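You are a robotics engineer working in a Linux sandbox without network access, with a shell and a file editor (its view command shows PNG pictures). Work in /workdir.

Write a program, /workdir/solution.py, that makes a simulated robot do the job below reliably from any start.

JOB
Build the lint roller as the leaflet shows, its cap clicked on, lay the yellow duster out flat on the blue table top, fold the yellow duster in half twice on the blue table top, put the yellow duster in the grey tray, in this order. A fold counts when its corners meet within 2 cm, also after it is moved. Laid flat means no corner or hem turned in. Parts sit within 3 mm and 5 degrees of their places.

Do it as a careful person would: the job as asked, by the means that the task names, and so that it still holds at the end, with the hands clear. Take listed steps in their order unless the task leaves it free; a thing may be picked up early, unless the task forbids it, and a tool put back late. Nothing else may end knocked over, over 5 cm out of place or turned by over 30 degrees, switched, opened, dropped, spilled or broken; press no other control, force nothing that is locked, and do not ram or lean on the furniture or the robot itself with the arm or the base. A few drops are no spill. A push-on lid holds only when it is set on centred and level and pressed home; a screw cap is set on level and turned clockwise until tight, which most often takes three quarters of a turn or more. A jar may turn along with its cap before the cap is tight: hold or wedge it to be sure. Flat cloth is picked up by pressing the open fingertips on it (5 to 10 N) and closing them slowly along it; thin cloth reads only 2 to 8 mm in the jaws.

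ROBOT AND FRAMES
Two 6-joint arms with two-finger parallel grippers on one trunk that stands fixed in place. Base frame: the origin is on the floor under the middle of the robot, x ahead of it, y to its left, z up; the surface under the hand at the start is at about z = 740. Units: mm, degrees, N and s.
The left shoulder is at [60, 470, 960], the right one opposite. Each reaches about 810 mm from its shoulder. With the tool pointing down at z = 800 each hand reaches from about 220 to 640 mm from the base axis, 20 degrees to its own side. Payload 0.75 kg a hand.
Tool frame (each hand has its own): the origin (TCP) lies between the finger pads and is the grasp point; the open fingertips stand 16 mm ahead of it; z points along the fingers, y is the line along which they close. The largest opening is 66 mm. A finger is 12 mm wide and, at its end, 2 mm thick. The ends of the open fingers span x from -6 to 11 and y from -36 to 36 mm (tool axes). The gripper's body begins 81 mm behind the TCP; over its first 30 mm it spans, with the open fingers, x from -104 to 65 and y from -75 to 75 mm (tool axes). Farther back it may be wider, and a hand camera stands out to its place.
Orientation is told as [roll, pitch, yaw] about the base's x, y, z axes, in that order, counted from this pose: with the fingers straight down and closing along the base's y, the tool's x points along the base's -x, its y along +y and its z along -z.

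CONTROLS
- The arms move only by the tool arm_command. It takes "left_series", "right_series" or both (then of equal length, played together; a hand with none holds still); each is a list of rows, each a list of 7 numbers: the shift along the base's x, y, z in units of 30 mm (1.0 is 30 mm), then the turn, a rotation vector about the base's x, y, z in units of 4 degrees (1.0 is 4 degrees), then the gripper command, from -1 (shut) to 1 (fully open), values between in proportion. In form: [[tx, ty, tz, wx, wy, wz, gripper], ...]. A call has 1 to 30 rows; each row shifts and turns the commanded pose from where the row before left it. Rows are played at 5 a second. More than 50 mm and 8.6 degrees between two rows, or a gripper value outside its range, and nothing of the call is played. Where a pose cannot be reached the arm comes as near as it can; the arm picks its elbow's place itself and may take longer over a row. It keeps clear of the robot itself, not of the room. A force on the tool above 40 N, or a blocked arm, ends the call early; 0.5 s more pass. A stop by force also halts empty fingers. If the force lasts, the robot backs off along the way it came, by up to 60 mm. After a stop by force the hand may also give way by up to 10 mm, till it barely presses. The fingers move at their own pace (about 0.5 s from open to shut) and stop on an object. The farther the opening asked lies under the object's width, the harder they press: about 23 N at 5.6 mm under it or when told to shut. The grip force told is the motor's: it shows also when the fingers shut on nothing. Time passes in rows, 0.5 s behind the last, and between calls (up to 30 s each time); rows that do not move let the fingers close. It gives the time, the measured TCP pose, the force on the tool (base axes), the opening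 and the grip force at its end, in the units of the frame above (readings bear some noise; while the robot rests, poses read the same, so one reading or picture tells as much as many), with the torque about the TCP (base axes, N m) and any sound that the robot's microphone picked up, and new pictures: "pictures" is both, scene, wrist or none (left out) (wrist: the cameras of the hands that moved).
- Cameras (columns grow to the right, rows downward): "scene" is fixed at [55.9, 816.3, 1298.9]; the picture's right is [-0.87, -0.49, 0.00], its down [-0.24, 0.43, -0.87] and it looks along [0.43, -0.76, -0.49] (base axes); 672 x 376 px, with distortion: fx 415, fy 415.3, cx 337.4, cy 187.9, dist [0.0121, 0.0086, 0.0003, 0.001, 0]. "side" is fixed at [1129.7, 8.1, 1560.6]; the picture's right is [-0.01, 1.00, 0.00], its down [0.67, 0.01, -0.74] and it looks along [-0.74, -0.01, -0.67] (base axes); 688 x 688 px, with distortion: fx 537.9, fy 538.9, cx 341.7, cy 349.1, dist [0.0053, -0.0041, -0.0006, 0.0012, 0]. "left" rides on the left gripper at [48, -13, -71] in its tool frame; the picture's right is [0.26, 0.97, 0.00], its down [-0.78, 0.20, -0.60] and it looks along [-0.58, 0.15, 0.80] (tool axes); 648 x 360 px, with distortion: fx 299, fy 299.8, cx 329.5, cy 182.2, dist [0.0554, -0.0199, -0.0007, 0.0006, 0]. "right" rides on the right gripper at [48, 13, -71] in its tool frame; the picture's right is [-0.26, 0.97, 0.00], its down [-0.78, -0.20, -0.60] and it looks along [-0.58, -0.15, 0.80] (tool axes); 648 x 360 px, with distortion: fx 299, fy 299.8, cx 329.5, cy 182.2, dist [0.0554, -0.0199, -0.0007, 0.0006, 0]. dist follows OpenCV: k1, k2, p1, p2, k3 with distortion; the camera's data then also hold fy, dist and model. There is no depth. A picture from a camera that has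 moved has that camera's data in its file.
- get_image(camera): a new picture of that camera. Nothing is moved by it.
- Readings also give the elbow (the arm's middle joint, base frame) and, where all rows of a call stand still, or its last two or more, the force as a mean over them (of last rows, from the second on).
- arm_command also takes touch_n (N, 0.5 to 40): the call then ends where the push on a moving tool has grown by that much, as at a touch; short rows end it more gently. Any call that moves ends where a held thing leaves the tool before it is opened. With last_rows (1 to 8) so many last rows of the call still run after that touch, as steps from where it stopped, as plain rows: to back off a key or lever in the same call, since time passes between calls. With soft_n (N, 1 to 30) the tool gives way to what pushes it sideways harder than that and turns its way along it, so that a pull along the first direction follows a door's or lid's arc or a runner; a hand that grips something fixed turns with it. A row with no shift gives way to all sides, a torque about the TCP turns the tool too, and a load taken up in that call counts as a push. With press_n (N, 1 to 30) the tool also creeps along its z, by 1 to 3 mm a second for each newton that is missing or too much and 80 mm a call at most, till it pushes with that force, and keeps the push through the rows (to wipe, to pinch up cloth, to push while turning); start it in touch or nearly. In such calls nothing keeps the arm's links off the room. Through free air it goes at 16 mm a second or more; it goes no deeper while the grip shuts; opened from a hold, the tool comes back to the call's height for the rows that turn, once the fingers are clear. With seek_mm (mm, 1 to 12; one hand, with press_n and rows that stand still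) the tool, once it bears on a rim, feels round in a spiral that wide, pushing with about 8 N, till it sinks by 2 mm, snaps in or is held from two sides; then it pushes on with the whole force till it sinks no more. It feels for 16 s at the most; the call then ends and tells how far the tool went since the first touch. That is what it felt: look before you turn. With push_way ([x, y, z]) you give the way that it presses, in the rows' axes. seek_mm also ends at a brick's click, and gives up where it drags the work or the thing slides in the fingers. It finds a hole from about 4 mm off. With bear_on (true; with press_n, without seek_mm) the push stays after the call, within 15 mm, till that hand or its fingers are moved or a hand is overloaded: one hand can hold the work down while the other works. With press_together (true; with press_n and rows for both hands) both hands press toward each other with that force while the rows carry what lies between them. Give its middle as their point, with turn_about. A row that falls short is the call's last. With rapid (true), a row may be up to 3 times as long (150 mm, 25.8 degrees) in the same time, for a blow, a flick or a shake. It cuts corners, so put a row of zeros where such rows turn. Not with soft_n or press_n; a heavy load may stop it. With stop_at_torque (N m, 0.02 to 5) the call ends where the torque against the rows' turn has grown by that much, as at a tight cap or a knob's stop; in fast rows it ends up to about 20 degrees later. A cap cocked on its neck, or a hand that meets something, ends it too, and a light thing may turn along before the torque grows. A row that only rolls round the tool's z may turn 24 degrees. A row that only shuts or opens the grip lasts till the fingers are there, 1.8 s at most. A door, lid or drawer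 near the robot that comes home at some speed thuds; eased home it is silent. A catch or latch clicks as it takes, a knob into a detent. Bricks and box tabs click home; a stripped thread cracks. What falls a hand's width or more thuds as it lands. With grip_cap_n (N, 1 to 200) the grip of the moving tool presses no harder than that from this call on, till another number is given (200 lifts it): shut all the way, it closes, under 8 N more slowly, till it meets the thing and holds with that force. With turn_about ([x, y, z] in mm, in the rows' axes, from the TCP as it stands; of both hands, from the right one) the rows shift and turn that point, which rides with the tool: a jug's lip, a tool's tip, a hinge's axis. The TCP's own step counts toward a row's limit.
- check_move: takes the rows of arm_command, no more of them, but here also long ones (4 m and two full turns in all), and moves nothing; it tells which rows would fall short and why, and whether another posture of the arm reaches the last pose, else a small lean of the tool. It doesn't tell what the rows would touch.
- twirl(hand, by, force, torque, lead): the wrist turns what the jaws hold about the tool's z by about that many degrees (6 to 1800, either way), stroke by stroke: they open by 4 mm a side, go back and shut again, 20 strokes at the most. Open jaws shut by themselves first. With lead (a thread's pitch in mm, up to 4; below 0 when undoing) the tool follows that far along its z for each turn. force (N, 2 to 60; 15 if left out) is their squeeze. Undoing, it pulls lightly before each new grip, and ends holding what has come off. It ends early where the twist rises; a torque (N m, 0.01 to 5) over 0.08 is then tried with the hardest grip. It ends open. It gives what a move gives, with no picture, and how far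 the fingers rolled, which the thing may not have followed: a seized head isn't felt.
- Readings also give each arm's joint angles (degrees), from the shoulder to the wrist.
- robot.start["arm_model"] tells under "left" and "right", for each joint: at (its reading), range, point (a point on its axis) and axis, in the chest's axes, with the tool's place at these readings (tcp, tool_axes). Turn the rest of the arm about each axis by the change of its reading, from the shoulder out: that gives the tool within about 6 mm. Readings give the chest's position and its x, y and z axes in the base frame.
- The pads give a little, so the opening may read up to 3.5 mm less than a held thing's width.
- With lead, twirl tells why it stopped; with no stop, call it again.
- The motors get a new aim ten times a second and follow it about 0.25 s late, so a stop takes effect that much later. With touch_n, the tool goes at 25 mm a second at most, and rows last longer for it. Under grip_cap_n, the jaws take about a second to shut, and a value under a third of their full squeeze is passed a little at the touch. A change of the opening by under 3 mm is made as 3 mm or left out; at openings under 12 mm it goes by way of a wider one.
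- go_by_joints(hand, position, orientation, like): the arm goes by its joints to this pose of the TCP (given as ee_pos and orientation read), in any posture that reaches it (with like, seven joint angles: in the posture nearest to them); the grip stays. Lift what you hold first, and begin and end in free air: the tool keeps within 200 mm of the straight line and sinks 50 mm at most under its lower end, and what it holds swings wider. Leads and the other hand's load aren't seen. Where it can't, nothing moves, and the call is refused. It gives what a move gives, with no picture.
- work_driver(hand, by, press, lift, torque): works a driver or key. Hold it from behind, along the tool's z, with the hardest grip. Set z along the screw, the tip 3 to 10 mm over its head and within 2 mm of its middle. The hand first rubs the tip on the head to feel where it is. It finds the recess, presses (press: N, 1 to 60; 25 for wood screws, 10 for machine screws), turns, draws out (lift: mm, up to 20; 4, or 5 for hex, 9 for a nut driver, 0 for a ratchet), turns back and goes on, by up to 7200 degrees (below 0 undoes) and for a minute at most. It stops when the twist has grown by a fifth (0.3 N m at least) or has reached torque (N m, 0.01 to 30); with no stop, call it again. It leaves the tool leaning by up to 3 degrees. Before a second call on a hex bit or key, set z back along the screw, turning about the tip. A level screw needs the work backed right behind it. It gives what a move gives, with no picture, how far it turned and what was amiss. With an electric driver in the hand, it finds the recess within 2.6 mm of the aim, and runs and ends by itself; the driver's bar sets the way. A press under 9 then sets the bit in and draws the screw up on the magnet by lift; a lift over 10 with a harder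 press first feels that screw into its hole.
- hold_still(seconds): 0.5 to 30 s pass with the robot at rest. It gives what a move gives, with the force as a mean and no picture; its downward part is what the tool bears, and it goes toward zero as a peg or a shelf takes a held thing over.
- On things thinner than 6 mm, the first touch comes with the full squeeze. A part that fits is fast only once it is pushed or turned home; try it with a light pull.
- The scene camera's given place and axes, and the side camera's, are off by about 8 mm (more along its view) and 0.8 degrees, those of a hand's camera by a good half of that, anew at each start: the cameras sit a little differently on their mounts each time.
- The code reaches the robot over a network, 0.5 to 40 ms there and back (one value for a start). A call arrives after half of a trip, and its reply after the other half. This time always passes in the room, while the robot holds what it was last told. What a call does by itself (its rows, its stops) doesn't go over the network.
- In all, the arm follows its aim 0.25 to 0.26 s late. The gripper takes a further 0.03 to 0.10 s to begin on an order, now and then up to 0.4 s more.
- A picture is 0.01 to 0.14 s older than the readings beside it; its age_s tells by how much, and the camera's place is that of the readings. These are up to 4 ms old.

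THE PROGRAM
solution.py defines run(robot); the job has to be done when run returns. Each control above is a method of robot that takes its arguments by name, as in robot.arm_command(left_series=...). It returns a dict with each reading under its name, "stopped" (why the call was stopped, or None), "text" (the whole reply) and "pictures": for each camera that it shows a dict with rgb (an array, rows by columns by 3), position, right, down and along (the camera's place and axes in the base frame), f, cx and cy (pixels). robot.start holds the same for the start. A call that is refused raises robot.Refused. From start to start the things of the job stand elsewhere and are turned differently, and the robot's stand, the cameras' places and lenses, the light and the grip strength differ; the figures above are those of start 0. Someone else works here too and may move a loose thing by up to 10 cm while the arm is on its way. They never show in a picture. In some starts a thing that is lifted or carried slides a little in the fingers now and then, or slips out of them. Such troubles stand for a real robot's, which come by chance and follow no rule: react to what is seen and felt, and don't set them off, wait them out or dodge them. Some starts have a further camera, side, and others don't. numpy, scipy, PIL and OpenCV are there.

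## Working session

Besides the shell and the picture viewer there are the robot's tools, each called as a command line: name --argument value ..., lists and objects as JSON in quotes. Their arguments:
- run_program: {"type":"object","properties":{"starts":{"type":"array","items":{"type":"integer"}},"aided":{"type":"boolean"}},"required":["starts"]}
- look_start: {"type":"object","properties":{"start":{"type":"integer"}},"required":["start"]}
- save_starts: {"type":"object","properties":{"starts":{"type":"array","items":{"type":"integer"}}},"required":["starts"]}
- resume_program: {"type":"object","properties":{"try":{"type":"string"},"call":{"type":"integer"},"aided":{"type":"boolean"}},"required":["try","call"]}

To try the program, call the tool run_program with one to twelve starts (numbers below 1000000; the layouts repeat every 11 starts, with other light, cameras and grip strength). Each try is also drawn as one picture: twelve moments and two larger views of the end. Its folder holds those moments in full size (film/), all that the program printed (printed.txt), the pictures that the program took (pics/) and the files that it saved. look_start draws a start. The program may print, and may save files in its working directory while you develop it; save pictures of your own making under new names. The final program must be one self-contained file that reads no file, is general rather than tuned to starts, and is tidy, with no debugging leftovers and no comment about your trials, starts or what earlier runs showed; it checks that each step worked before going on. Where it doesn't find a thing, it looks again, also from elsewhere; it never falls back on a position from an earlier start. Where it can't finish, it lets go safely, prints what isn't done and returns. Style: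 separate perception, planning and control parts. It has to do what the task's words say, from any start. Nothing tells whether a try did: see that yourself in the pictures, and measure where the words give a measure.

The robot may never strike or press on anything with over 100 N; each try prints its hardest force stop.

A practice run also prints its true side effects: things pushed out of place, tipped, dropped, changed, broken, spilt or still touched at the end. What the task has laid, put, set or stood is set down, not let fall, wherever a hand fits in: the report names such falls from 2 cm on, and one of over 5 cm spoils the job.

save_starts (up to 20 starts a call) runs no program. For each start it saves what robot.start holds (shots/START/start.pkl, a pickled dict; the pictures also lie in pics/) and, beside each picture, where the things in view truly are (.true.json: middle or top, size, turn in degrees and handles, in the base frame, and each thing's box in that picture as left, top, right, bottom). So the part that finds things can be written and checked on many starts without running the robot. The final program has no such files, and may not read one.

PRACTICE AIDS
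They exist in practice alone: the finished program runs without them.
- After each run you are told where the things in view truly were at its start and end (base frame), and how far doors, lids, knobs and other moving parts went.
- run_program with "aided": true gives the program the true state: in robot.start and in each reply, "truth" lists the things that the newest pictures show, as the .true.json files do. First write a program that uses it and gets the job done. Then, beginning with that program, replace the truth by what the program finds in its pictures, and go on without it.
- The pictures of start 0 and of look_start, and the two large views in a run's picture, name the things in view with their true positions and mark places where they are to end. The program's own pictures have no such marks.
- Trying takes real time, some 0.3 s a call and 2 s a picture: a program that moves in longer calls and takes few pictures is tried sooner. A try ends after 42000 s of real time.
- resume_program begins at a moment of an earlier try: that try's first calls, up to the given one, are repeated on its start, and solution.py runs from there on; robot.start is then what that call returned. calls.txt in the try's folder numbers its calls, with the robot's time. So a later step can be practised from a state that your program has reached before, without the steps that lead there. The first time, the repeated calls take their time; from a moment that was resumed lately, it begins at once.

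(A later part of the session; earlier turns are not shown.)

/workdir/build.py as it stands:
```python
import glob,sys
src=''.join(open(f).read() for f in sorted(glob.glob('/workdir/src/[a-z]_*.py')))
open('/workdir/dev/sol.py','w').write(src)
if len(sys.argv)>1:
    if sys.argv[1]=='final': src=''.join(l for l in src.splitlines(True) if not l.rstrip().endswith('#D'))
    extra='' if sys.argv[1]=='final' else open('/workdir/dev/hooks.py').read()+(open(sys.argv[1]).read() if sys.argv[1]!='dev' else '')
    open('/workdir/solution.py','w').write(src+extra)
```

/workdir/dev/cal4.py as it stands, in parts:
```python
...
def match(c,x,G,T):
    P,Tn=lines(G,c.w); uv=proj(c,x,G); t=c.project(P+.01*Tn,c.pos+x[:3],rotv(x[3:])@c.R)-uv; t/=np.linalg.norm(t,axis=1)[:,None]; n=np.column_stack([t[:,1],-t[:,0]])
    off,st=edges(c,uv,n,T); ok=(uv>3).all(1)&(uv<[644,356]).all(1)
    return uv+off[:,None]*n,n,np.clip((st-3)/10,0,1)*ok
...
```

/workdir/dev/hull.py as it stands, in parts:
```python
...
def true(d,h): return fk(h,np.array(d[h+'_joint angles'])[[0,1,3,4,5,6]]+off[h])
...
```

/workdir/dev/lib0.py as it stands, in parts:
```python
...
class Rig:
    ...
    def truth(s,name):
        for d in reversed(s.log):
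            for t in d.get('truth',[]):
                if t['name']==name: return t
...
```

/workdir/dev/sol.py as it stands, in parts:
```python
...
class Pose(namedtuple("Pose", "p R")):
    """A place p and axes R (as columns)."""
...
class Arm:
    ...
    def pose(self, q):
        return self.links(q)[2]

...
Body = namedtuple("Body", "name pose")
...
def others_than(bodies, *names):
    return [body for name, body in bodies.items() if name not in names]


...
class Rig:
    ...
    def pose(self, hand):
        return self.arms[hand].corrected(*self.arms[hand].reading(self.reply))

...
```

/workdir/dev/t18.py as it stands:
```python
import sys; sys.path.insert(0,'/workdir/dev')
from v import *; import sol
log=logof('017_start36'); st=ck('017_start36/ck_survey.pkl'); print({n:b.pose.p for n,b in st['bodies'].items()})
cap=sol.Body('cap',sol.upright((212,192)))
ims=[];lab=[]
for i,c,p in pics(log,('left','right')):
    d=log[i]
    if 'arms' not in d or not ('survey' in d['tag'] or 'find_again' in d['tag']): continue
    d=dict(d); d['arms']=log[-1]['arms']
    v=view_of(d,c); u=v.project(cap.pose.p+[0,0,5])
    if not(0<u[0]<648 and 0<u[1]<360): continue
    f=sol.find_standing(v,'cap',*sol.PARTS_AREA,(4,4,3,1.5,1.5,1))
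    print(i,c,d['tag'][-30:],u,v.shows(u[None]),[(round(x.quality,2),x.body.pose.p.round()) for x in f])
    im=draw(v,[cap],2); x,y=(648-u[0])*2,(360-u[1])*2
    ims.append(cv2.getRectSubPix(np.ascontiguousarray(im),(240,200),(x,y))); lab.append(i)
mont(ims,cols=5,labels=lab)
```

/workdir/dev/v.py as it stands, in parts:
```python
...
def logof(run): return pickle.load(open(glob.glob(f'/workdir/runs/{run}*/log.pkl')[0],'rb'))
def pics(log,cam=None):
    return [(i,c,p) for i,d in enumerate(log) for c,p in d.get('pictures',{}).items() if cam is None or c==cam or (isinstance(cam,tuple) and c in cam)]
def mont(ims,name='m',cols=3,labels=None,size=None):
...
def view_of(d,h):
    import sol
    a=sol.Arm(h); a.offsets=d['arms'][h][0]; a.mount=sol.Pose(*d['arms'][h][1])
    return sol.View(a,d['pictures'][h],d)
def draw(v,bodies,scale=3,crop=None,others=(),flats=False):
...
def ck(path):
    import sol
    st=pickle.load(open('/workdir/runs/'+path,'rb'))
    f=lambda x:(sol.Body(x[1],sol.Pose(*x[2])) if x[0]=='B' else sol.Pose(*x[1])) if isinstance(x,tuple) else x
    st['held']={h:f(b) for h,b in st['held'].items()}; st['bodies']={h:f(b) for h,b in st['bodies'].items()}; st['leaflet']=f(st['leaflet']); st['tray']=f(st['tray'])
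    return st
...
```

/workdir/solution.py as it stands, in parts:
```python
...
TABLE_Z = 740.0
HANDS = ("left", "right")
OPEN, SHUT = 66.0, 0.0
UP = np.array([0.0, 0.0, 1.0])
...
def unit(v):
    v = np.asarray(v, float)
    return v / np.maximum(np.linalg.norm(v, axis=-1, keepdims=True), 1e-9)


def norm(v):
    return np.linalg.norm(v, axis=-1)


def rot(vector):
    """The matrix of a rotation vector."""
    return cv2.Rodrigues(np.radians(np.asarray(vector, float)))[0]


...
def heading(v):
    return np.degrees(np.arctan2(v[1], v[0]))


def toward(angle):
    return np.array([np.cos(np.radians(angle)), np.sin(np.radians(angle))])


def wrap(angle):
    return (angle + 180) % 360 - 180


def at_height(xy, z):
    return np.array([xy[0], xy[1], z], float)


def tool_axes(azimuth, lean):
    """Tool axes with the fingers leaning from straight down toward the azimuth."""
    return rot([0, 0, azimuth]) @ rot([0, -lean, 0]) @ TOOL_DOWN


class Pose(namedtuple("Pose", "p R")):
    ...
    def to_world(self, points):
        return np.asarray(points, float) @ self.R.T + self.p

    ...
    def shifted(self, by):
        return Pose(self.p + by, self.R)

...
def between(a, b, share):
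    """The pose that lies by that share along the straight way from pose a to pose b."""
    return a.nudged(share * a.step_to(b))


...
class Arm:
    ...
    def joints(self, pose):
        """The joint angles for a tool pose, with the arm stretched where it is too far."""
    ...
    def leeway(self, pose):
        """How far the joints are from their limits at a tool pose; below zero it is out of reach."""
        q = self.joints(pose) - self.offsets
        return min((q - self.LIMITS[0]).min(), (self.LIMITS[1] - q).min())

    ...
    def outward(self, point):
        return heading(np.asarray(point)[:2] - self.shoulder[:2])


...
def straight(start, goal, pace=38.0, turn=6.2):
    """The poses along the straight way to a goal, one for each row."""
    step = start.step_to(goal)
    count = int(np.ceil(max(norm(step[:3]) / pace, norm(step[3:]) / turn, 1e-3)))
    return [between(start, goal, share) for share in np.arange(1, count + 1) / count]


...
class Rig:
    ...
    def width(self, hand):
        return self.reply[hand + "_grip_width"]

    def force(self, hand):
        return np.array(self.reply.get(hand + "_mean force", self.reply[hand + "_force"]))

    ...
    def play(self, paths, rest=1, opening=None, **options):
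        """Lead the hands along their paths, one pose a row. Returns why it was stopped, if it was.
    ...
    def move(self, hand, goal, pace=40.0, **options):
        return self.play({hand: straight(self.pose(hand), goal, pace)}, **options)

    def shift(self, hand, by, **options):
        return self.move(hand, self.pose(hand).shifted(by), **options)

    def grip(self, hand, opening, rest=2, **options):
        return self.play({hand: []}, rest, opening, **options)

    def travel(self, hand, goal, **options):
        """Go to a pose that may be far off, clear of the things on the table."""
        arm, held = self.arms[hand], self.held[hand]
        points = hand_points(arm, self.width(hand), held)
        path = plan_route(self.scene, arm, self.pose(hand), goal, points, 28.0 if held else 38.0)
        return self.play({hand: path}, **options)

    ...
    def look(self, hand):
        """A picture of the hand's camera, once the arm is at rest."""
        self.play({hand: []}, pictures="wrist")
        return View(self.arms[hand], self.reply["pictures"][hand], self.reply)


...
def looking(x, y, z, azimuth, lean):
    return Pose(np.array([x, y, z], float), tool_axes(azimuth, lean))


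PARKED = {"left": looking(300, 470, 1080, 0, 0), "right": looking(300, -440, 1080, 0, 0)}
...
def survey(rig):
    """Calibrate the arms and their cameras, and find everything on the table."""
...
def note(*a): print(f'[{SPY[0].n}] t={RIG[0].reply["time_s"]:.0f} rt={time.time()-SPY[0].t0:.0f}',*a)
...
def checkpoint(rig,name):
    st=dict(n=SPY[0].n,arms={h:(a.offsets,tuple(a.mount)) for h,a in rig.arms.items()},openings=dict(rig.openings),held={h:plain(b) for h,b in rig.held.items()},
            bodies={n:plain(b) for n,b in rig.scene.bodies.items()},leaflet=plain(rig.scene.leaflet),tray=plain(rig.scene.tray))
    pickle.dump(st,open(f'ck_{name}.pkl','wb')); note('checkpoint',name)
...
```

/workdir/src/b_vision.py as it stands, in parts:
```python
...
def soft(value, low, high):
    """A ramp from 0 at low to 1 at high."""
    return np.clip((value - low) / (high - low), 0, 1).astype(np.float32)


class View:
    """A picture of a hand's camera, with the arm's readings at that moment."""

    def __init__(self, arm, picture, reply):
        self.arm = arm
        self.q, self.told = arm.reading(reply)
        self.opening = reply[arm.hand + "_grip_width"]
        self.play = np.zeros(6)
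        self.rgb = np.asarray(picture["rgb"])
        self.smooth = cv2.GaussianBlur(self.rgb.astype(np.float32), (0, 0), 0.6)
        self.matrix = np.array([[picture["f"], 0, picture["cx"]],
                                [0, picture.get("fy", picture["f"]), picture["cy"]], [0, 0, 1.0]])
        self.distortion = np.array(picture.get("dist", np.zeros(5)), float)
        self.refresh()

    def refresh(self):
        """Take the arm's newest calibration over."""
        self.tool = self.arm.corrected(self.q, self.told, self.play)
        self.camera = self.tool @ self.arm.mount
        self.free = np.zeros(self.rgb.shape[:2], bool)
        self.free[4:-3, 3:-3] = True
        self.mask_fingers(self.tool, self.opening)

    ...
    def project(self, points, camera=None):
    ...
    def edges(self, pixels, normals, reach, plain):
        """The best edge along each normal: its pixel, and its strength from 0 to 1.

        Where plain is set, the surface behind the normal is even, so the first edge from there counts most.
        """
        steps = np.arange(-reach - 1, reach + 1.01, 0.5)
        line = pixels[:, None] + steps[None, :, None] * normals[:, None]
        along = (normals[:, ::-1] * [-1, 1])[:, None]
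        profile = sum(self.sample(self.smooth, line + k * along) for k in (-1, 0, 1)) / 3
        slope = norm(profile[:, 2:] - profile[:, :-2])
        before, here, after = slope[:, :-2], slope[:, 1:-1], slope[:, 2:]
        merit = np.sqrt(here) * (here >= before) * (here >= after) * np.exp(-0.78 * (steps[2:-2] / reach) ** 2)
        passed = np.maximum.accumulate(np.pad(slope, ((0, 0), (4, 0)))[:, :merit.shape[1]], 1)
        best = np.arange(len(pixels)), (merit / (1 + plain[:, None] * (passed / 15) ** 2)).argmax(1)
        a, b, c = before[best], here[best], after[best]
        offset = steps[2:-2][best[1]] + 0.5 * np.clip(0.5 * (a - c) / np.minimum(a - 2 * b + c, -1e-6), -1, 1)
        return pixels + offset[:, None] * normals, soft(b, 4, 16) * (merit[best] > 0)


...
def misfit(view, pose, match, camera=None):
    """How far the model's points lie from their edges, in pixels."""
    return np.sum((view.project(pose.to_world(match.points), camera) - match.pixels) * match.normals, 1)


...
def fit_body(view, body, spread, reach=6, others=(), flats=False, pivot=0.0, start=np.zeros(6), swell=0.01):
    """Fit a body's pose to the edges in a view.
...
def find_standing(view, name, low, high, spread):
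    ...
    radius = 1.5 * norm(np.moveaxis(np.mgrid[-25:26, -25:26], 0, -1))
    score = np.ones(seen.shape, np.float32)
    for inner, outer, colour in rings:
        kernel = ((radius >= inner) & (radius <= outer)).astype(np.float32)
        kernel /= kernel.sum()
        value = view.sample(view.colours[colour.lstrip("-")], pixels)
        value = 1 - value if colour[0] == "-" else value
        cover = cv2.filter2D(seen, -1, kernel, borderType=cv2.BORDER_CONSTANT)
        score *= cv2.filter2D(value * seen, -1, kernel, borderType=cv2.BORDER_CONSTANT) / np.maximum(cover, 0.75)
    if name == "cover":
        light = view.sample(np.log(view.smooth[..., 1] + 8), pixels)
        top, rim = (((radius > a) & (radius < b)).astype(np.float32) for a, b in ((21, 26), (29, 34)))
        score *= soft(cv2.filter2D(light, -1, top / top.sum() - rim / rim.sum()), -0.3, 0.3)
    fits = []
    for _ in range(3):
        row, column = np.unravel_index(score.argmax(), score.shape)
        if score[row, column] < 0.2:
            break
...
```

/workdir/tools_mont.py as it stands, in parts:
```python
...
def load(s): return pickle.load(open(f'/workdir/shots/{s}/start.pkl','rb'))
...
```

View /workdir/view/m.png

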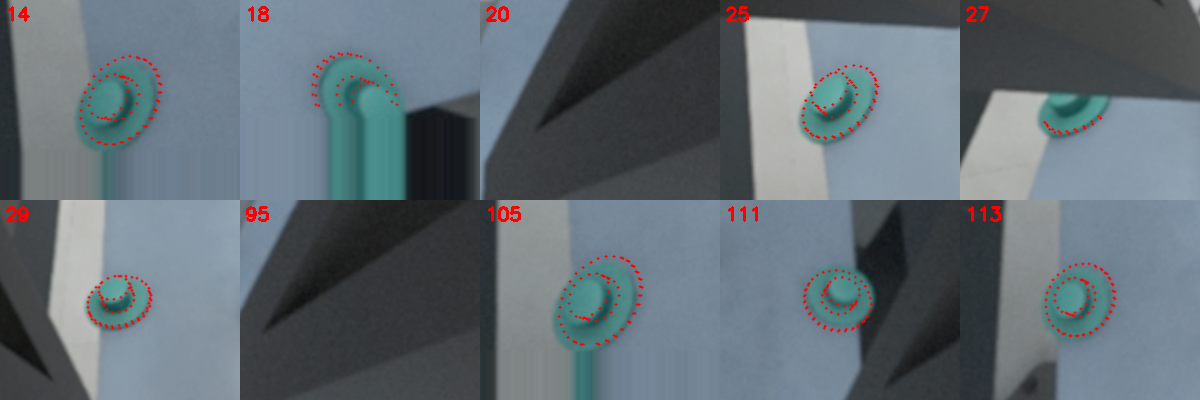

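```bash
cd /workdir && python3 - <<'E'
import re
p='src/b_vision.py'; s=open(p).read()
s=s.replace("""        score *= cv2.filter2D(value * seen, -1, kernel, borderType=cv2.BORDER_CONSTANT) / np.maximum(cover, 0.75)
""","""        share = cv2.filter2D(value * seen, -1, kernel, borderType=cv2.BORDER_CONSTANT) / np.maximum(cover, 0.75)
        # At the table's edge, only half of what is round a thing is table.
        score *= soft(share, 0.0, 0.45) if colour == "table" else share
""")
open(p,'w').write(s)
E
python3 build.py && cat >> dev/t18.py <<'E'
ims=[]
for i in (14,25,29,105,111,113):
    d=dict(log[i]); d['arms']=log[-1]['arms']; c=[k for k in d['pictures']][0]; v=view_of(d,c)
    cap=sol.Body('cap',sol.Pose(st['bodies']['cap'].pose.p,np.eye(3)))
    f=sol.fit_body(v,cap,(2,2,1.5,.5,.5,1),4); e=sol.misfit(v,f.body.pose,f.match)
    z=f.match.points[:,2]; r=np.hypot(*f.match.points[:,:2].T)
    print(i,round(f.quality,2),f.body.pose.p,[(k,int(m.sum()),round(float(f.match.weights[m].mean()),2),round(float(np.abs(e[m]).mean()),2)) for k in sorted(set(zip(z.round(1).tolist(),r.round(1).tolist()))) for m in [(z.round(1)==k[0])&(r.round(1)==k[1])] if m.sum()>3])
    u=v.project(cap.pose.p+[0,0,5]); im=draw(v,[f.body],6); ims.append(cv2.getRectSubPix(np.ascontiguousarray(im),(400,360),((648-u[0])*6,(360-u[1])*6)))
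mont(ims)
E
python3 dev/t18.py | cut -c1-230
```

```text
{'stand': array([489.1, 220.4, 740. ]), 'ring': array([305.1, 335.4, 740. ]), 'drum': array([319.9, 165.3, 740. ]), 'roll': array([400.9, 218.4, 740. ]), 'cap': array([210. , 189.6, 740. ]), 'cover': array([611.1, 366.1, 740. ])}
14 left main/survey/tour/look/play [465.5  27.2] [ True] [(0.51, array([210., 189., 741.])), (0.08, array([519., 294., 740.])), (0.03, array([556., 258., 739.]))]
18 left main/survey/tour/look/play [112.   10.3] [ True] [(0.51, array([211., 190., 741.])), (np.float32(0.1), array([542., 189., 740.])), (np.float32(0.06), array([555., 173., 740.]))]
20 left main/survey/tour/look/play [175.8 153.1] [False] [(np.float32(0.17), array([525., 148., 740.])), (0.1, array([542., 131., 741.])), (0.09, array([490., 122., 739.]))]
25 right main/survey/tour/look/play [475.4  51.3] [ True] [(0.67, array([210., 189., 741.])), (np.float32(0.17), array([573., 309., 739.])), (0.15, array([530., 339., 738.]))]
27 right main/survey/tour/look/play [478.9  87.7] [False] [(np.float32(0.31), array([508., 281., 740.])), (np.float32(0.14), array([552., 341., 739.])), (0.13, array([506., 360., 738.]))]
29 right main/survey/tour/look/play [403.5 174.6] [ True] [(0.66, array([211., 189., 742.])), (np.float32(0.31), array([550., 340., 742.])), (np.float32(0.22), array([558., 357., 739.]))]
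95 left ller/find_again/tour/look/play [159.5 153.8] [False] [(np.float32(0.2), array([503., 171., 740.])), (np.float32(0.19), array([485., 143., 739.])), (np.float32(0.17), array([535., 153., 740.]))]
105 left ller/find_again/tour/look/play [470.5  26.8] [ True] [(0.52, array([209., 190., 740.])), (np.float32(0.14), array([505., 277., 740.])), (np.float32(0.08), array([546., 253., 740.]))]
111 left ller/find_again/tour/look/play [230.6 181.6] [ True] [(0.47, array([210., 189., 740.])), (np.float32(0.11), array([213., 170., 739.])), (np.float32(0.03), array([231., 192., 740.]))]
113 left ller/find_again/tour/look/play [403.  100.9] [ True] [(0.49, array([210., 189., 741.])), (np.float32(0.04), array([225., 175., 740.])), (np.float32(0.02), array([226., 203., 740.]))]
14 0.51 [209.6 189.4 740.3] [((0.3, 22.0), 12, 0.68, 0.4), ((3.0, 10.5), 7, 0.87, 0.51), ((3.0, 22.0), 26, 0.67, 0.64), ((17.2, 10.5), 15, 0.58, 0.56)]
25 0.71 [209.7 189.6 740.1] [((0.3, 22.0), 15, 0.94, 0.39), ((3.0, 10.5), 7, 1.0, 0.37), ((3.0, 22.0), 28, 0.84, 0.49), ((17.2, 10.5), 14, 0.81, 0.62)]
29 0.68 [210.7 189.9 740.2] [((0.3, 22.0), 16, 0.93, 0.28), ((3.0, 10.5), 8, 1.0, 0.57), ((3.0, 22.0), 28, 0.85, 0.54), ((17.2, 10.5), 14, 0.76, 0.56)]
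105 0.52 [208.9 189.6 740.4] [((0.3, 22.0), 12, 0.74, 0.48), ((3.0, 10.5), 9, 0.68, 0.61), ((3.0, 22.0), 26, 0.7, 0.52), ((17.2, 10.5), 15, 0.54, 0.63)]
111 0.47 [210.2 188.7 740.2] [((0.3, 22.0), 16, 0.54, 0.58), ((3.0, 10.5), 8, 0.77, 0.45), ((3.0, 22.0), 30, 0.59, 0.47), ((17.2, 10.5), 14, 0.53, 1.01)]
113 0.48 [209.9 189.2 740.1] [((0.3, 22.0), 17, 0.51, 0.38), ((3.0, 10.5), 8, 0.78, 0.6), ((3.0, 22.0), 32, 0.58, 0.49), ((17.2, 10.5), 16, 0.63, 0.54)]
```

View /workdir/view/m.png

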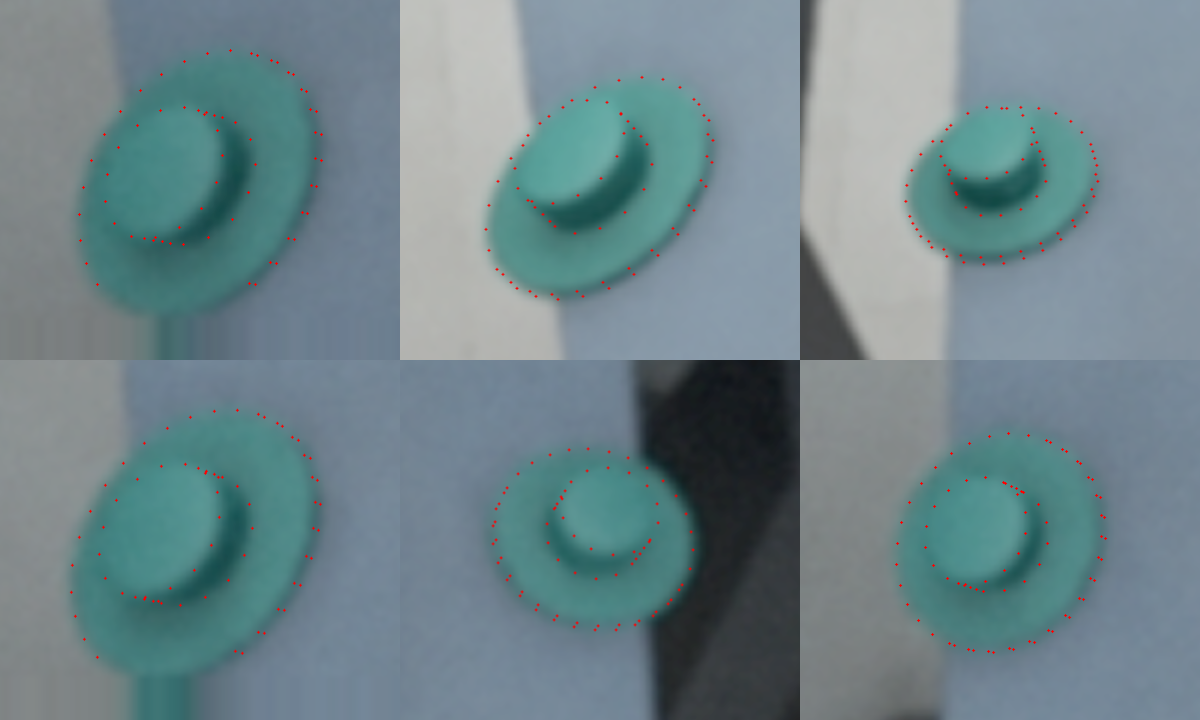

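```bash
cd /workdir && cat > dev/t19.py <<'E'
import sys; sys.path.insert(0,'/workdir/dev')
from v import *; import sol
def sharp(v):
    g=v.smooth.mean(2)
    gx,gy=cv2.Sobel(g,cv2.CV_32F,1,0,ksize=1)/2,cv2.Sobel(g,cv2.CV_32F,0,1,ksize=1)/2
    m=np.hypot(gx,gy); k=np.ones((7,7),np.uint8)
    rng=cv2.dilate(g,k)-cv2.erode(g,k); top=cv2.dilate(m,np.ones((3,3),np.uint8))
    sel=(rng>35)&(m>=0.95*top)&(m>=0.9*cv2.dilate(m,k))
    return np.median((m/np.maximum(rng,1))[sel]), np.median(g[v.free])
for r in sorted(glob.glob('/workdir/runs/01[67]_*')):
    log=pickle.load(open(r+'/log.pkl','rb')); st=ck(r.split('/')[-1]+'/ck_survey.pkl'); out=[]
    for h in ('left','right'):
        S=[];Q={n:[] for n in st['bodies']}
        for i,c,p in pics(log,h):
            d=dict(log[i])
            if 'survey' not in d['tag']: continue
            d['arms']=log[st['n']+1]['arms']; v=view_of(d,h); S.append(sharp(v))
            for n,b in st['bodies'].items():
                f=sol.fit_body(v,b,(2,2,1.5,.5,.5,1),4,sol.others_than(st['bodies'],n))
                if len(f.match.points)>=30: Q[n].append(f.quality)
        S=np.array(S); out.append('%s %.2f±%.2f %3.0f '%(h[0],np.median(S[:,0]),S[:,0].std(),np.median(S[:,1]))+' '.join('%2.0f'%(100*np.median(q)) if q else '--' for q in Q.values()))
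    print(r[-2:],*out,sep=' | ')
E
python3 dev/t19.py
```

```text
20 | l 0.41±0.01 135 82 92 85 72 72 92 | r 0.38±0.00 128 86 97 97 -- 78 96
21 | l 0.39±0.00 124 83 93 74 90 73 93 | r 0.36±0.01 158 88 92 97 71 74 100
22 | l 0.39±0.00 118 82 91 86 86 64 94 | r 0.42±0.01 138 92 92 96 83 81 97
23 | l 0.36±0.00 120 81 90 86 92 65 85 | r 0.40±0.01 124 88 98 96 79 79 98
24 | l 0.31±0.00 146 83 86 91 79 68 87 | r 0.38±0.00 138 88 99 95 74 74 99
25 | l 0.43±0.00 131 86 91 85 81 84 96 | r 0.36±0.00 142 90 97 95 82 82 97
26 | l 0.40±0.00 134 85 94 80 90 72 96 | r 0.45±0.01 144 93 95 94 77 92 100
27 | l 0.38±0.00 144 88 91 85 87 80 96 | r 0.42±0.02 146 91 96 96 86 88 95
28 | l 0.43±0.00 100 80 90 88 83 66 93 | r 0.36±0.00 139 89 96 97 75 76 99
29 | l 0.32±0.00 157 86 93 83 83 60 94 | r 0.41±0.01 154 89 92 96 83 73 98
30 | l 0.35±0.00 108 78 87 71 78 53 91 | r 0.40±0.00 130 84 -- 92 82 74 99
31 | l 0.43±0.01 143 84 95 86 84 78 95 | r 0.43±0.01 180 89 98 97 -- 82 96
32 | l 0.41±0.01 122 86 91 84 88 78 93 | r 0.41±0.01 133 90 93 97 74 77 99
33 | l 0.45±0.00 123 88 98 84 89 82 96 | r 0.39±0.00 143 89 93 96 76 82 96
34 | l 0.36±0.00 125 81 94 90 91 67 90 | r 0.36±0.01 130 87 98 95 80 70 98
35 | l 0.43±0.00 138 88 97 93 88 80 88 | r 0.34±0.00 145 82 97 95 70 72 99
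36 | l 0.29±0.00 122 73 83 71 76 54 92 | r 0.32±0.00 127 82 95 94 77 69 95
37 | l 0.47±0.01 113 85 94 79 91 78 94 | r 0.34±0.00 131 84 94 71 65 77 100
38 | l 0.46±0.01  94 84 92 81 86 72 95 | r 0.34±0.01 150 86 98 95 73 72 92
39 | l 0.42±0.00 114 84 90 90 82 75 93 | r 0.37±0.00 114 88 94 94 74 72 99
```

```bash
cd /workdir && python3 - <<'E'
p='src/b_vision.py'; s=open(p).read()
s=s.replace("""        self.distortion = np.array(picture.get("dist", np.zeros(5)), float)
        self.refresh()
""","""        self.distortion = np.array(picture.get("dist", np.zeros(5)), float)
        self.crispness = crispness(self.smooth)
        self.refresh()
""")
s=s.replace("""class View:
""","""def crispness(image):
    \"\"\"How strong the edges come out in a picture for its sharpness and brightness; 1 is usual.\"\"\"
    grey, near = image.mean(2), np.ones((7, 7), np.uint8)
    slope = np.hypot(*np.gradient(grey))
    contrast = cv2.morphologyEx(grey, cv2.MORPH_GRADIENT, near)
    on_edges = (contrast > 35) & (slope >= 0.9 * cv2.dilate(slope, near))
    if on_edges.sum() < 50:
        return 1.0
    return float(np.clip(np.median(slope[on_edges] / contrast[on_edges]) * np.median(grey[grey > 75]) / 58, 0.55, 1.0))


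class View:
""",1)
s=s.replace("soft(b, 4, 16) * (merit[best] > 0)","soft(b / self.crispness, 4, 16) * (merit[best] > 0)")
open(p,'w').write(s)
E
python3 build.py && python3 dev/t19.py | tail -12; python3 dev/t18.py | cut -c1-200 | head -11
```

```text
28 | l 0.43±0.00 100 86 92 90 86 77 96 | r 0.36±0.00 139 89 95 97 78 79 99
29 | l 0.32±0.00 157 86 93 85 85 66 96 | r 0.41±0.01 154 89 92 96 83 73 98
30 | l 0.35±0.00 108 82 87 81 88 67 97 | r 0.40±0.00 130 86 -- 94 83 74 99
31 | l 0.43±0.01 143 84 95 86 84 78 95 | r 0.43±0.01 180 89 98 97 -- 82 96
32 | l 0.41±0.01 122 87 92 85 89 80 93 | r 0.41±0.01 133 90 93 97 74 78 99
33 | l 0.45±0.00 123 88 98 84 89 83 96 | r 0.39±0.00 143 89 94 96 76 82 96
34 | l 0.36±0.00 125 86 94 90 92 75 91 | r 0.36±0.01 130 88 98 95 84 72 98
35 | l 0.43±0.00 138 88 97 93 88 81 88 | r 0.34±0.00 145 83 97 95 72 76 99
36 | l 0.29±0.00 122 84 86 86 82 78 96 | r 0.32±0.00 127 87 95 96 82 76 95
37 | l 0.47±0.01 113 87 94 81 91 80 94 | r 0.34±0.00 131 86 94 72 69 83 100
38 | l 0.46±0.01  94 89 94 89 88 79 97 | r 0.34±0.01 150 87 98 95 77 76 93
39 | l 0.42±0.00 114 87 92 91 86 79 96 | r 0.37±0.00 114 91 94 95 81 78 99
{'stand': array([489.1, 220.4, 740. ]), 'ring': array([305.1, 335.4, 740. ]), 'drum': array([319.9, 165.3, 740. ]), 'roll': array([400.9, 218.4, 740. ]), 'cap': array([210. , 189.6, 740. ]), 'cover': 
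14 left main/survey/tour/look/play [465.5  27.2] [ True] [(0.71, array([210., 189., 741.])), (0.2, array([519., 293., 740.])), (0.16, array([554., 257., 739.]))]
18 left main/survey/tour/look/play [112.   10.3] [ True] [(0.68, array([211., 190., 741.])), (np.float32(0.15), array([554., 172., 739.])), (np.float32(0.14), array([542., 189., 740.]))]
20 left main/survey/tour/look/play [175.8 153.1] [False] [(np.float32(0.21), array([533., 153., 740.])), (0.17, array([489., 123., 739.])), (0.09, array([535., 133., 739.]))]
25 right main/survey/tour/look/play [475.4  51.3] [ True] [(0.73, array([210., 189., 741.])), (np.float32(0.23), array([573., 308., 739.])), (0.22, array([530., 340., 739.]))]
27 right main/survey/tour/look/play [478.9  87.7] [False] [(np.float32(0.36), array([508., 281., 740.])), (0.17, array([506., 360., 738.])), (np.float32(0.16), array([552., 341., 739.]))]
29 right main/survey/tour/look/play [403.5 174.6] [ True] [(0.73, array([211., 189., 742.])), (np.float32(0.35), array([558., 357., 739.])), (np.float32(0.14), array([544., 342., 741.]))]
95 left ller/find_again/tour/look/play [159.5 153.8] [False] [(np.float32(0.29), array([502., 170., 740.])), (np.float32(0.24), array([534., 153., 740.])), (np.float32(0.22), array([485., 142., 740.])
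105 left ller/find_again/tour/look/play [470.5  26.8] [ True] [(0.65, array([209., 189., 741.])), (np.float32(0.26), array([505., 277., 740.])), (np.float32(0.18), array([547., 254., 741.]))]
111 left ller/find_again/tour/look/play [230.6 181.6] [ True] [(0.71, array([210., 189., 740.])), (np.float32(0.15), array([213., 170., 739.])), (np.float32(0.1), array([230., 190., 740.]))]
113 left ller/find_again/tour/look/play [403.  100.9] [ True] [(0.74, array([210., 189., 741.])), (np.float32(0.07), array([225., 176., 740.])), (np.float32(0.06), array([225., 203., 740.]))]
```

```bash
cd /workdir && ls runs/ | tr '\n' ' '; ls runs/005_start0 runs/005_start0/pics | head -70 | tr '\n' ' '; head -c 2500 runs/005_start0/printed.txt; python3 - <<'E'
import json
print([t for t in json.load(open('/workdir/shots/0/pics/000_side.true.json')) if 'duster' in str(t.get('name'))] if True else '')
E
```

```text
002_start0 003_start0 003_start4 003_start7 004_start0 005_start0 006_start4 007_start0 007_start1 007_start2 007_start3 008_start0 009_start0 010_start0 011_start0 012_start0 012_start2 012_start5 013_start0 014_start0 015_start0 016_start20 016_start21 016_start22 016_start23 016_start24 016_start25 016_start26 016_start27 016_start28 016_start29 016_start30 016_start31 017_start32 017_start33 017_start34 017_start35 017_start36 017_start37 017_start38 017_start39 runs/005_start0: calls.txt film film.png log.pkl out.txt pics printed.txt solution.py  runs/005_start0/pics: 000_left.json 000_left.png 000_right.json 000_right.png 000_scene.json 000_scene.png 000_side.json 000_side.png 006_right.json 006_right.png 007_right.json 007_right.png 009_right.json 009_right.png 010_right.json 010_right.png 011_left.json 011_left.png 012_side.json 012_side.png 014_left.json 014_left.png 015_side.json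 015_side.png 016_right.json 016_right.png 018_left.json 018_left.png 019_side.json 019_side.png 025_left.json 025_left.png 026_side.json 026_side.png 028_right.json 028_right.png 029_side.json 029_side.png Traceback (most recent call last):
  File "<stdin>", line 2, in <module>
AttributeError: 'str' object has no attribute 'get'
```

View /workdir/runs/005_start0/film.png

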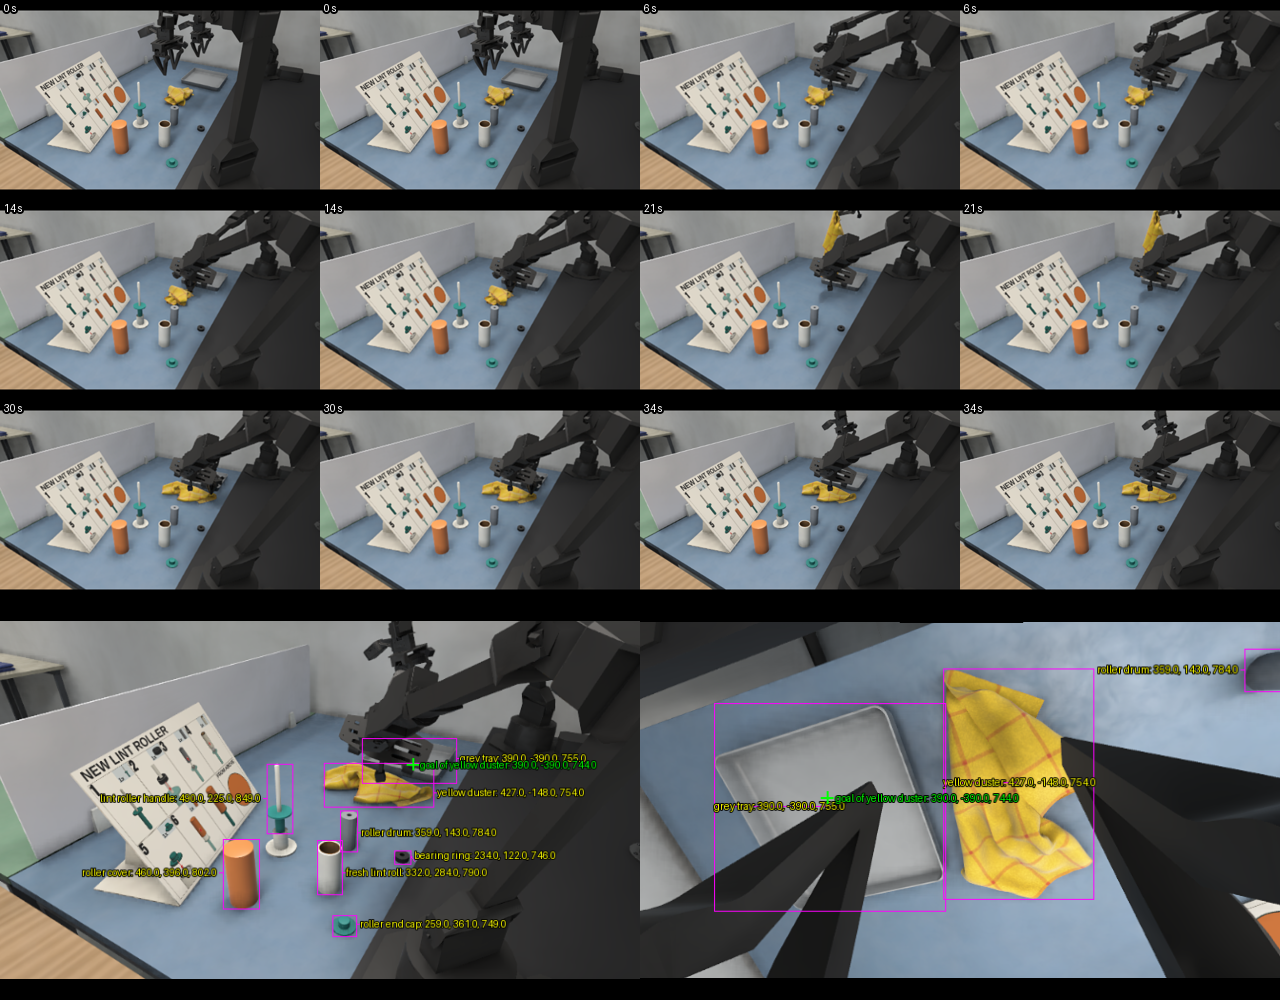

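```bash
cd /workdir && for d in runs/01[67]_*; do s=${d##*start}; [ -f $d/pics/000_side.png ] && echo -n "$s(L$((s%11))) "; done; echo; for s in $(seq 0 19); do [ -f shots/$s/pics/000_side.png ] && echo -n "$s(L$((s%11))) "; done; echo; python3 - <<'E'
import sys; sys.path.insert(0,'/workdir/dev')
from v import *; import sol
log=logof('017_start33'); print([t for t in log[0]['truth'] if 'duster' in t['name']]); print([k for k in log[5] if k not in('pictures',)])
for s in range(20,31):
    st=ck(f'016_start{s}/ck_survey.pkl'); L=st['leaflet']; b=st['bodies']
    print(s%11,'stand',b['stand'].pose.p[:2].round(),'leaflet right foot',L.to_world([0,-210,0])[:2].round(),round(sol.heading(L.R[:,0])),'min part y-hy',round(min(x.pose.p[1] for x in b.values())-b['stand'].pose.p[1]),'tray',st['tray'].p[:2].round())
E
cat runs/005_start0/solution.py | tail -60
```

```text
20(L9) 21(L10) 22(L0) 23(L1) 24(L2) 25(L3) 26(L4) 27(L5) 28(L6) 29(L7) 30(L8) 31(L9) 32(L10) 33(L0) 34(L1) 35(L2) 36(L3) 37(L4) 38(L5) 39(L6) 
0(L0) 1(L1) 2(L2) 3(L3) 4(L4) 5(L5) 6(L6) 7(L7) 8(L8) 9(L9) 10(L10) 11(L0) 12(L1) 13(L2) 14(L3) 15(L4) 16(L5) 17(L6) 18(L7) 19(L8) 
[{'name': 'yellow duster', 'centre': [444.0, -84.0, 762.0], 'corners': [[485.0, 10.0, 771.0], [379.0, -18.0, 742.0], [399.0, -205.0, 741.0], [444.0, -209.0, 741.0]], 'top_z': 802.0, 'own_corners': [[485.0, 10.0, 771.0], [437.0, -81.0, 741.0], [375.0, -159.0, 743.0], [514.0, -82.0, 759.0]], 'lies_open': 0.18}]
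['stopped', 'time_s', 'left_ee_pos', 'left_orientation', 'left_force', 'left_ft_torque', 'left_grip_width', 'left_finger_force', 'left_joint angles', 'left_elbow', 'right_ee_pos', 'right_orientation', 'right_force', 'right_ft_torque', 'right_grip_width', 'right_finger_force', 'right_joint angles', 'right_elbow', "right joints allow a turn about the tool's z of", 'chest position', 'chest axes', 'truth', 'call', 'n', 'kw', 'tag', 'arms']
9 stand [494. 169.] leaflet right foot [620. -32.] 0 min part y-hy -232 tray [ 382. -442.]
10 stand [493. 232.] leaflet right foot [560. 137.] -12 min part y-hy -185 tray [ 398. -382.]
0 stand [488. 225.] leaflet right foot [666.  72.] 16 min part y-hy -103 tray [ 386. -390.]
1 stand [535. 277.] leaflet right foot [692. 103.] 10 min part y-hy -153 tray [ 434. -338.]
2 stand [543. 221.] leaflet right foot [633. 149.] -4 min part y-hy -177 tray [ 438. -390.]
3 stand [489. 220.] leaflet right foot [665.  92.] -2 min part y-hy -55 tray [ 382. -394.]
4 stand [493. 276.] leaflet right foot [570. 104.] -16 min part y-hy -175 tray [ 394. -334.]
5 stand [445. 275.] leaflet right foot [519. 170.] -8 min part y-hy -120 tray [ 342. -338.]
6 stand [449. 225.] leaflet right foot [626. 104.] 16 min part y-hy -117 tray [ 346. -390.]
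7 stand [494. 122.] leaflet right foot [596. -88.] 0 min part y-hy -98 tray [ 390. -490.]
8 stand [489. 176.] leaflet right foot [691. -40.] 2 min part y-hy -70 tray [ 386. -438.]
import sys; sys.path.insert(0,'/workdir/dev')
sys.stdout=open('out.txt','w',buffering=1)
from lib0 import *
def run(robot):
    g=Rig(robot); L='left'; R='right'
    c=np.array(g.truth('yellow duster')['own_corners'][2]); m=np.array(g.truth('yellow duster')['centre'])
    def cl(): t=g.truth('yellow duster'); print('   ',t['own_corners'],t['lies_open'],t['top_z'])
    g.move(L,*look_pose(L,np.array([250,250,1000.]),[380,-150,1010]),'obs')
    t=np.array([408,-170.]); yaw=60
    g.move(R,[*t,900],tool(yaw),'over',grip=0.2)
    g.move(R,[*t,790],None,'over')
    g.move(R,[*t,768],None,'over',step=15)
    g.rows(R,[[0,0,0,0,0,0,.2]]*5,'press',press_n=7,pictures='wrist')
    g.rows(R,[[0,0,0,0,0,0,x] for x in np.linspace(.2,-1,8)]+[[0,0,0,0,0,0,-1]]*1,'close',press_n=7,pictures='wrist')
    g.move(R,[*t,800],None,'lift',pictures='wrist',step=15); cl()
    g.move(R,[400,-120,950],None,'lift',pictures='wrist'); g.pic(L); g.pic('side'); cl()
    g.move(R,[380,-150,1130],tool(50,-40),'lift'); g.pic(L); g.pic('side'); cl()
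    g.move(R,[380,-150,1200],tool(50,-70),'lift',pictures='wrist'); g.pic(L); g.pic('side'); cl()
    g.move(R,[380,-150,1130],tool(50,-40),'down')
    g.move(R,[500,-150,1100],tool(50,-40),'down')
    g.move(R,[500,-150,1030],tool(50,-40),'down')
    g.move(R,[280,-150,790],tool(50,0),'drag',step=20); g.pic(L); g.pic('side'); cl()
    g.move(R,None,None,'open',grip=1,hold=3)
    g.move(R,[330,-150,1050],tool(0,15),'up',pictures='wrist'); g.pic('side'); cl()
    g.save()
```

```bash
cd /workdir && cat > dev/cl.py <<'E'


TIP = np.array([3.9, 0.0, 15.4])
def tip_pose(point, axes): return Pose(np.asarray(point,float) - axes @ TIP, axes)
def tip(rig,hand): return rig.pose(hand).to_world(TIP)

def reaching(arm, point, azimuth, lean=0.0):
    """Tip pose in the air, tipped outward as little as reach asks."""
    side = np.r_[toward(arm.outward(point) - 90), 0]
    best=None
    for tilt in np.arange(0, 90, 1.0):
        pose = tip_pose(point, rot(tilt * side) @ tool_axes(azimuth, lean))
        if arm.leeway(pose) > 2 and arm.joints(pose)[2] < 160: return pose
        if best is None or arm.leeway(pose)>arm.leeway(best): best=pose
    print('   UNREACHABLE',arm.hand,point); return best

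def standing(arm, point, azimuth):
    """Tip pose on the table with a level closing axis; None if out of reach."""
    for lean in sorted(range(-20, 46, 2), key=abs):
        pose = tip_pose(point, tool_axes(azimuth, lean))
        if arm.leeway(pose) > 4 and arm.joints(pose)[2] < 156 and arm.leeway(pose.shifted(60*UP)) > 0: return pose, lean
    return None, None

def lead(rig, ways, pace=25.0, **options):
    """ways: hand -> list of goal poses (equal counts)."""
    paths = {h: [] for h in ways}; last = {h: rig.pose(h) for h in ways}
    for goals in zip(*ways.values()):
        count = max(len(straight(last[h], g, pace)) for h, g in zip(ways, goals))
        for h, g in zip(ways, goals):
            a,b=last[h].to_world(TIP),g.to_world(TIP)
            paths[h] += [tip_pose(a+(b-a)*s, between(last[h], g, s).R) for s in np.arange(1, count + 1) / count]; last[h] = g
    return rig.play(paths, **options)

def duster(rig,cam='side'):
    rig.robot.get_image(camera=cam); t=SPY[0].truth['duster']
    note('cloth',[[int(x) for x in c] for c in t['own_corners']],'open',t['lies_open'],'top',t['top_z'],{k:v for k,v in t.items() if k not in('name','centre','corners','top_z','own_corners','lies_open')})
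    return np.array(t['own_corners'])

def pinch(rig, hand, pose, opening=40, press=7, rows=8):
    rig.travel(hand, pose.shifted(60*UP), opening=opening)
    rig.move(hand, pose.shifted(22*UP), pace=15, rest=0); rig.move(hand, pose.shifted(12*UP), pace=6, rest=0); rig.move(hand, pose.shifted(5*UP), pace=6, rest=0)
    rig.grip(hand, opening, rest=5, press_n=press, push_way=[0,0,-1], grip_cap_n=200, pictures='wrist')
    a=tip(rig,hand)-pose.to_world(TIP)
    rig.grip(hand, (opening, 0), rest=rows, press_n=press, push_way=[0,0,-1])
    b=tip(rig,hand)-pose.to_world(TIP)
    rig.shift(hand, 25*UP, pace=8, pictures='wrist')
    note('pinch',hand,a,b,tip(rig,hand)-pose.to_world(TIP),'w',rig.width(hand))
    return rig.width(hand)>0.8

def stance(rig,hand,xy,azs):
    best=None
    for az in azs:
        pose,lean=standing(rig.arms[hand],at_height(xy,TABLE_Z),az)
        if pose is None: continue
        cost=abs(lean)+0.15*abs(wrap(az-rig.arms[hand].outward(xy)))
        if best is None or cost<best[0]: best=cost,pose,az,lean
    note('stance',hand,xy,best and best[2:])
    return best[1:]
def START(): return int(os.getcwd().split('start')[-1])
E
cat > dev/x_c1.py <<'E'
def main(rig,spy):
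    L,R=HANDS; aL,aR=rig.arms[L],rig.arms[R]
    survey(rig); checkpoint(rig,'survey'); hx,hy=rig.scene.bodies['stand'].pose.p[:2]
    c=duster(rig); m=np.array(spy.truth['duster']['centre'])
    k=int(np.argmin(c[:,1])) if START()%2 else int(np.argmax(c[:,1]))
    d=unit((m-c[k])[:2]); h=heading(d)
    pose,az,lean=stance(rig,R,c[k,:2]+28*d,[h,h+180,h+90,h-90])
    if not pinch(rig,R,pose): return
    duster(rig)
    p=tip(rig,R); y=hy-320
    lead(rig,{R:[reaching(aR,at_height(p,950),az),reaching(aR,[450,y,1100],20),reaching(aR,[500,y,1215],20)]},pace=35,rest=4)
    duster(rig)
    lead(rig,{R:[reaching(aR,[560,y,1160],20),reaching(aR,[470,y,1000],20),reaching(aR,[360,y,880],20),reaching(aR,[240,y,800],20)]},pace=25)
    duster(rig); checkpoint(rig,'laid')
    for v in (looking(330,y+170,1020,-25,5),): rig.travel(L,v); rig.look(L)
    c=duster(rig)
    j=max(((k+1)%4,(k+3)%4),key=lambda j:c[j,1]); 
    m=np.array(spy.truth['duster']['centre']); d=unit((m-c[j])[:2]); h=heading(d)
    pose,azl,lean=stance(rig,L,c[j,:2]+28*d,[h,h+180,h+90,h-90])
    if not pinch(rig,L,pose): return
    duster(rig); checkpoint(rig,'two')
    y=hy-270; w=125
    pl,pr=tip(rig,L),tip(rig,R)
    def both(x,z,w): return reaching(aL,[x,y+w,z],0),reaching(aR,[x,y-w,z],0)
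    def go(*spots,**o): lead(rig,dict(zip(HANDS,zip(*[both(*s) for s in spots]))),**o)
    lead(rig,{L:[reaching(aL,at_height(pl,900),azl)],R:[reaching(aR,at_height(pr,900),20)]})
    go((400,1000,110),(450,1120,125),rest=3); duster(rig)
    for w in (132,139):
        go((450,1120,w),rest=3); note(norm(tip(rig,L)-tip(rig,R)),rig.force(L),rig.force(R),rig.width(L),rig.width(R)); duster(rig)
    checkpoint(rig,'spread')
    go((hx+90,1080,w),(hx+40,1000,w),(hx-80,860,w),(hx-180,790,w),(max(hx-250,235),755,w)); duster(rig)
    rig.play({L:[],R:[]},6,(0,40)); lead(rig,{h:[rig.pose(h).shifted(60*UP)] for h in HANDS}); duster(rig)
    for h in HANDS: rig.travel(h,PARKED[h],opening=OPEN)
    duster(rig); checkpoint(rig,'flat')
E
cat > mk.sh <<'E'
#!/bin/sh
cd /workdir && cat dev/cl.py "$1" > dev/_x.py && python3 build.py dev/_x.py && python3 -c "import ast;ast.parse(open('/workdir/solution.py').read())" && echo built
E
chmod +x mk.sh; ./mk.sh dev/x_c1.py
```

```text
built
```

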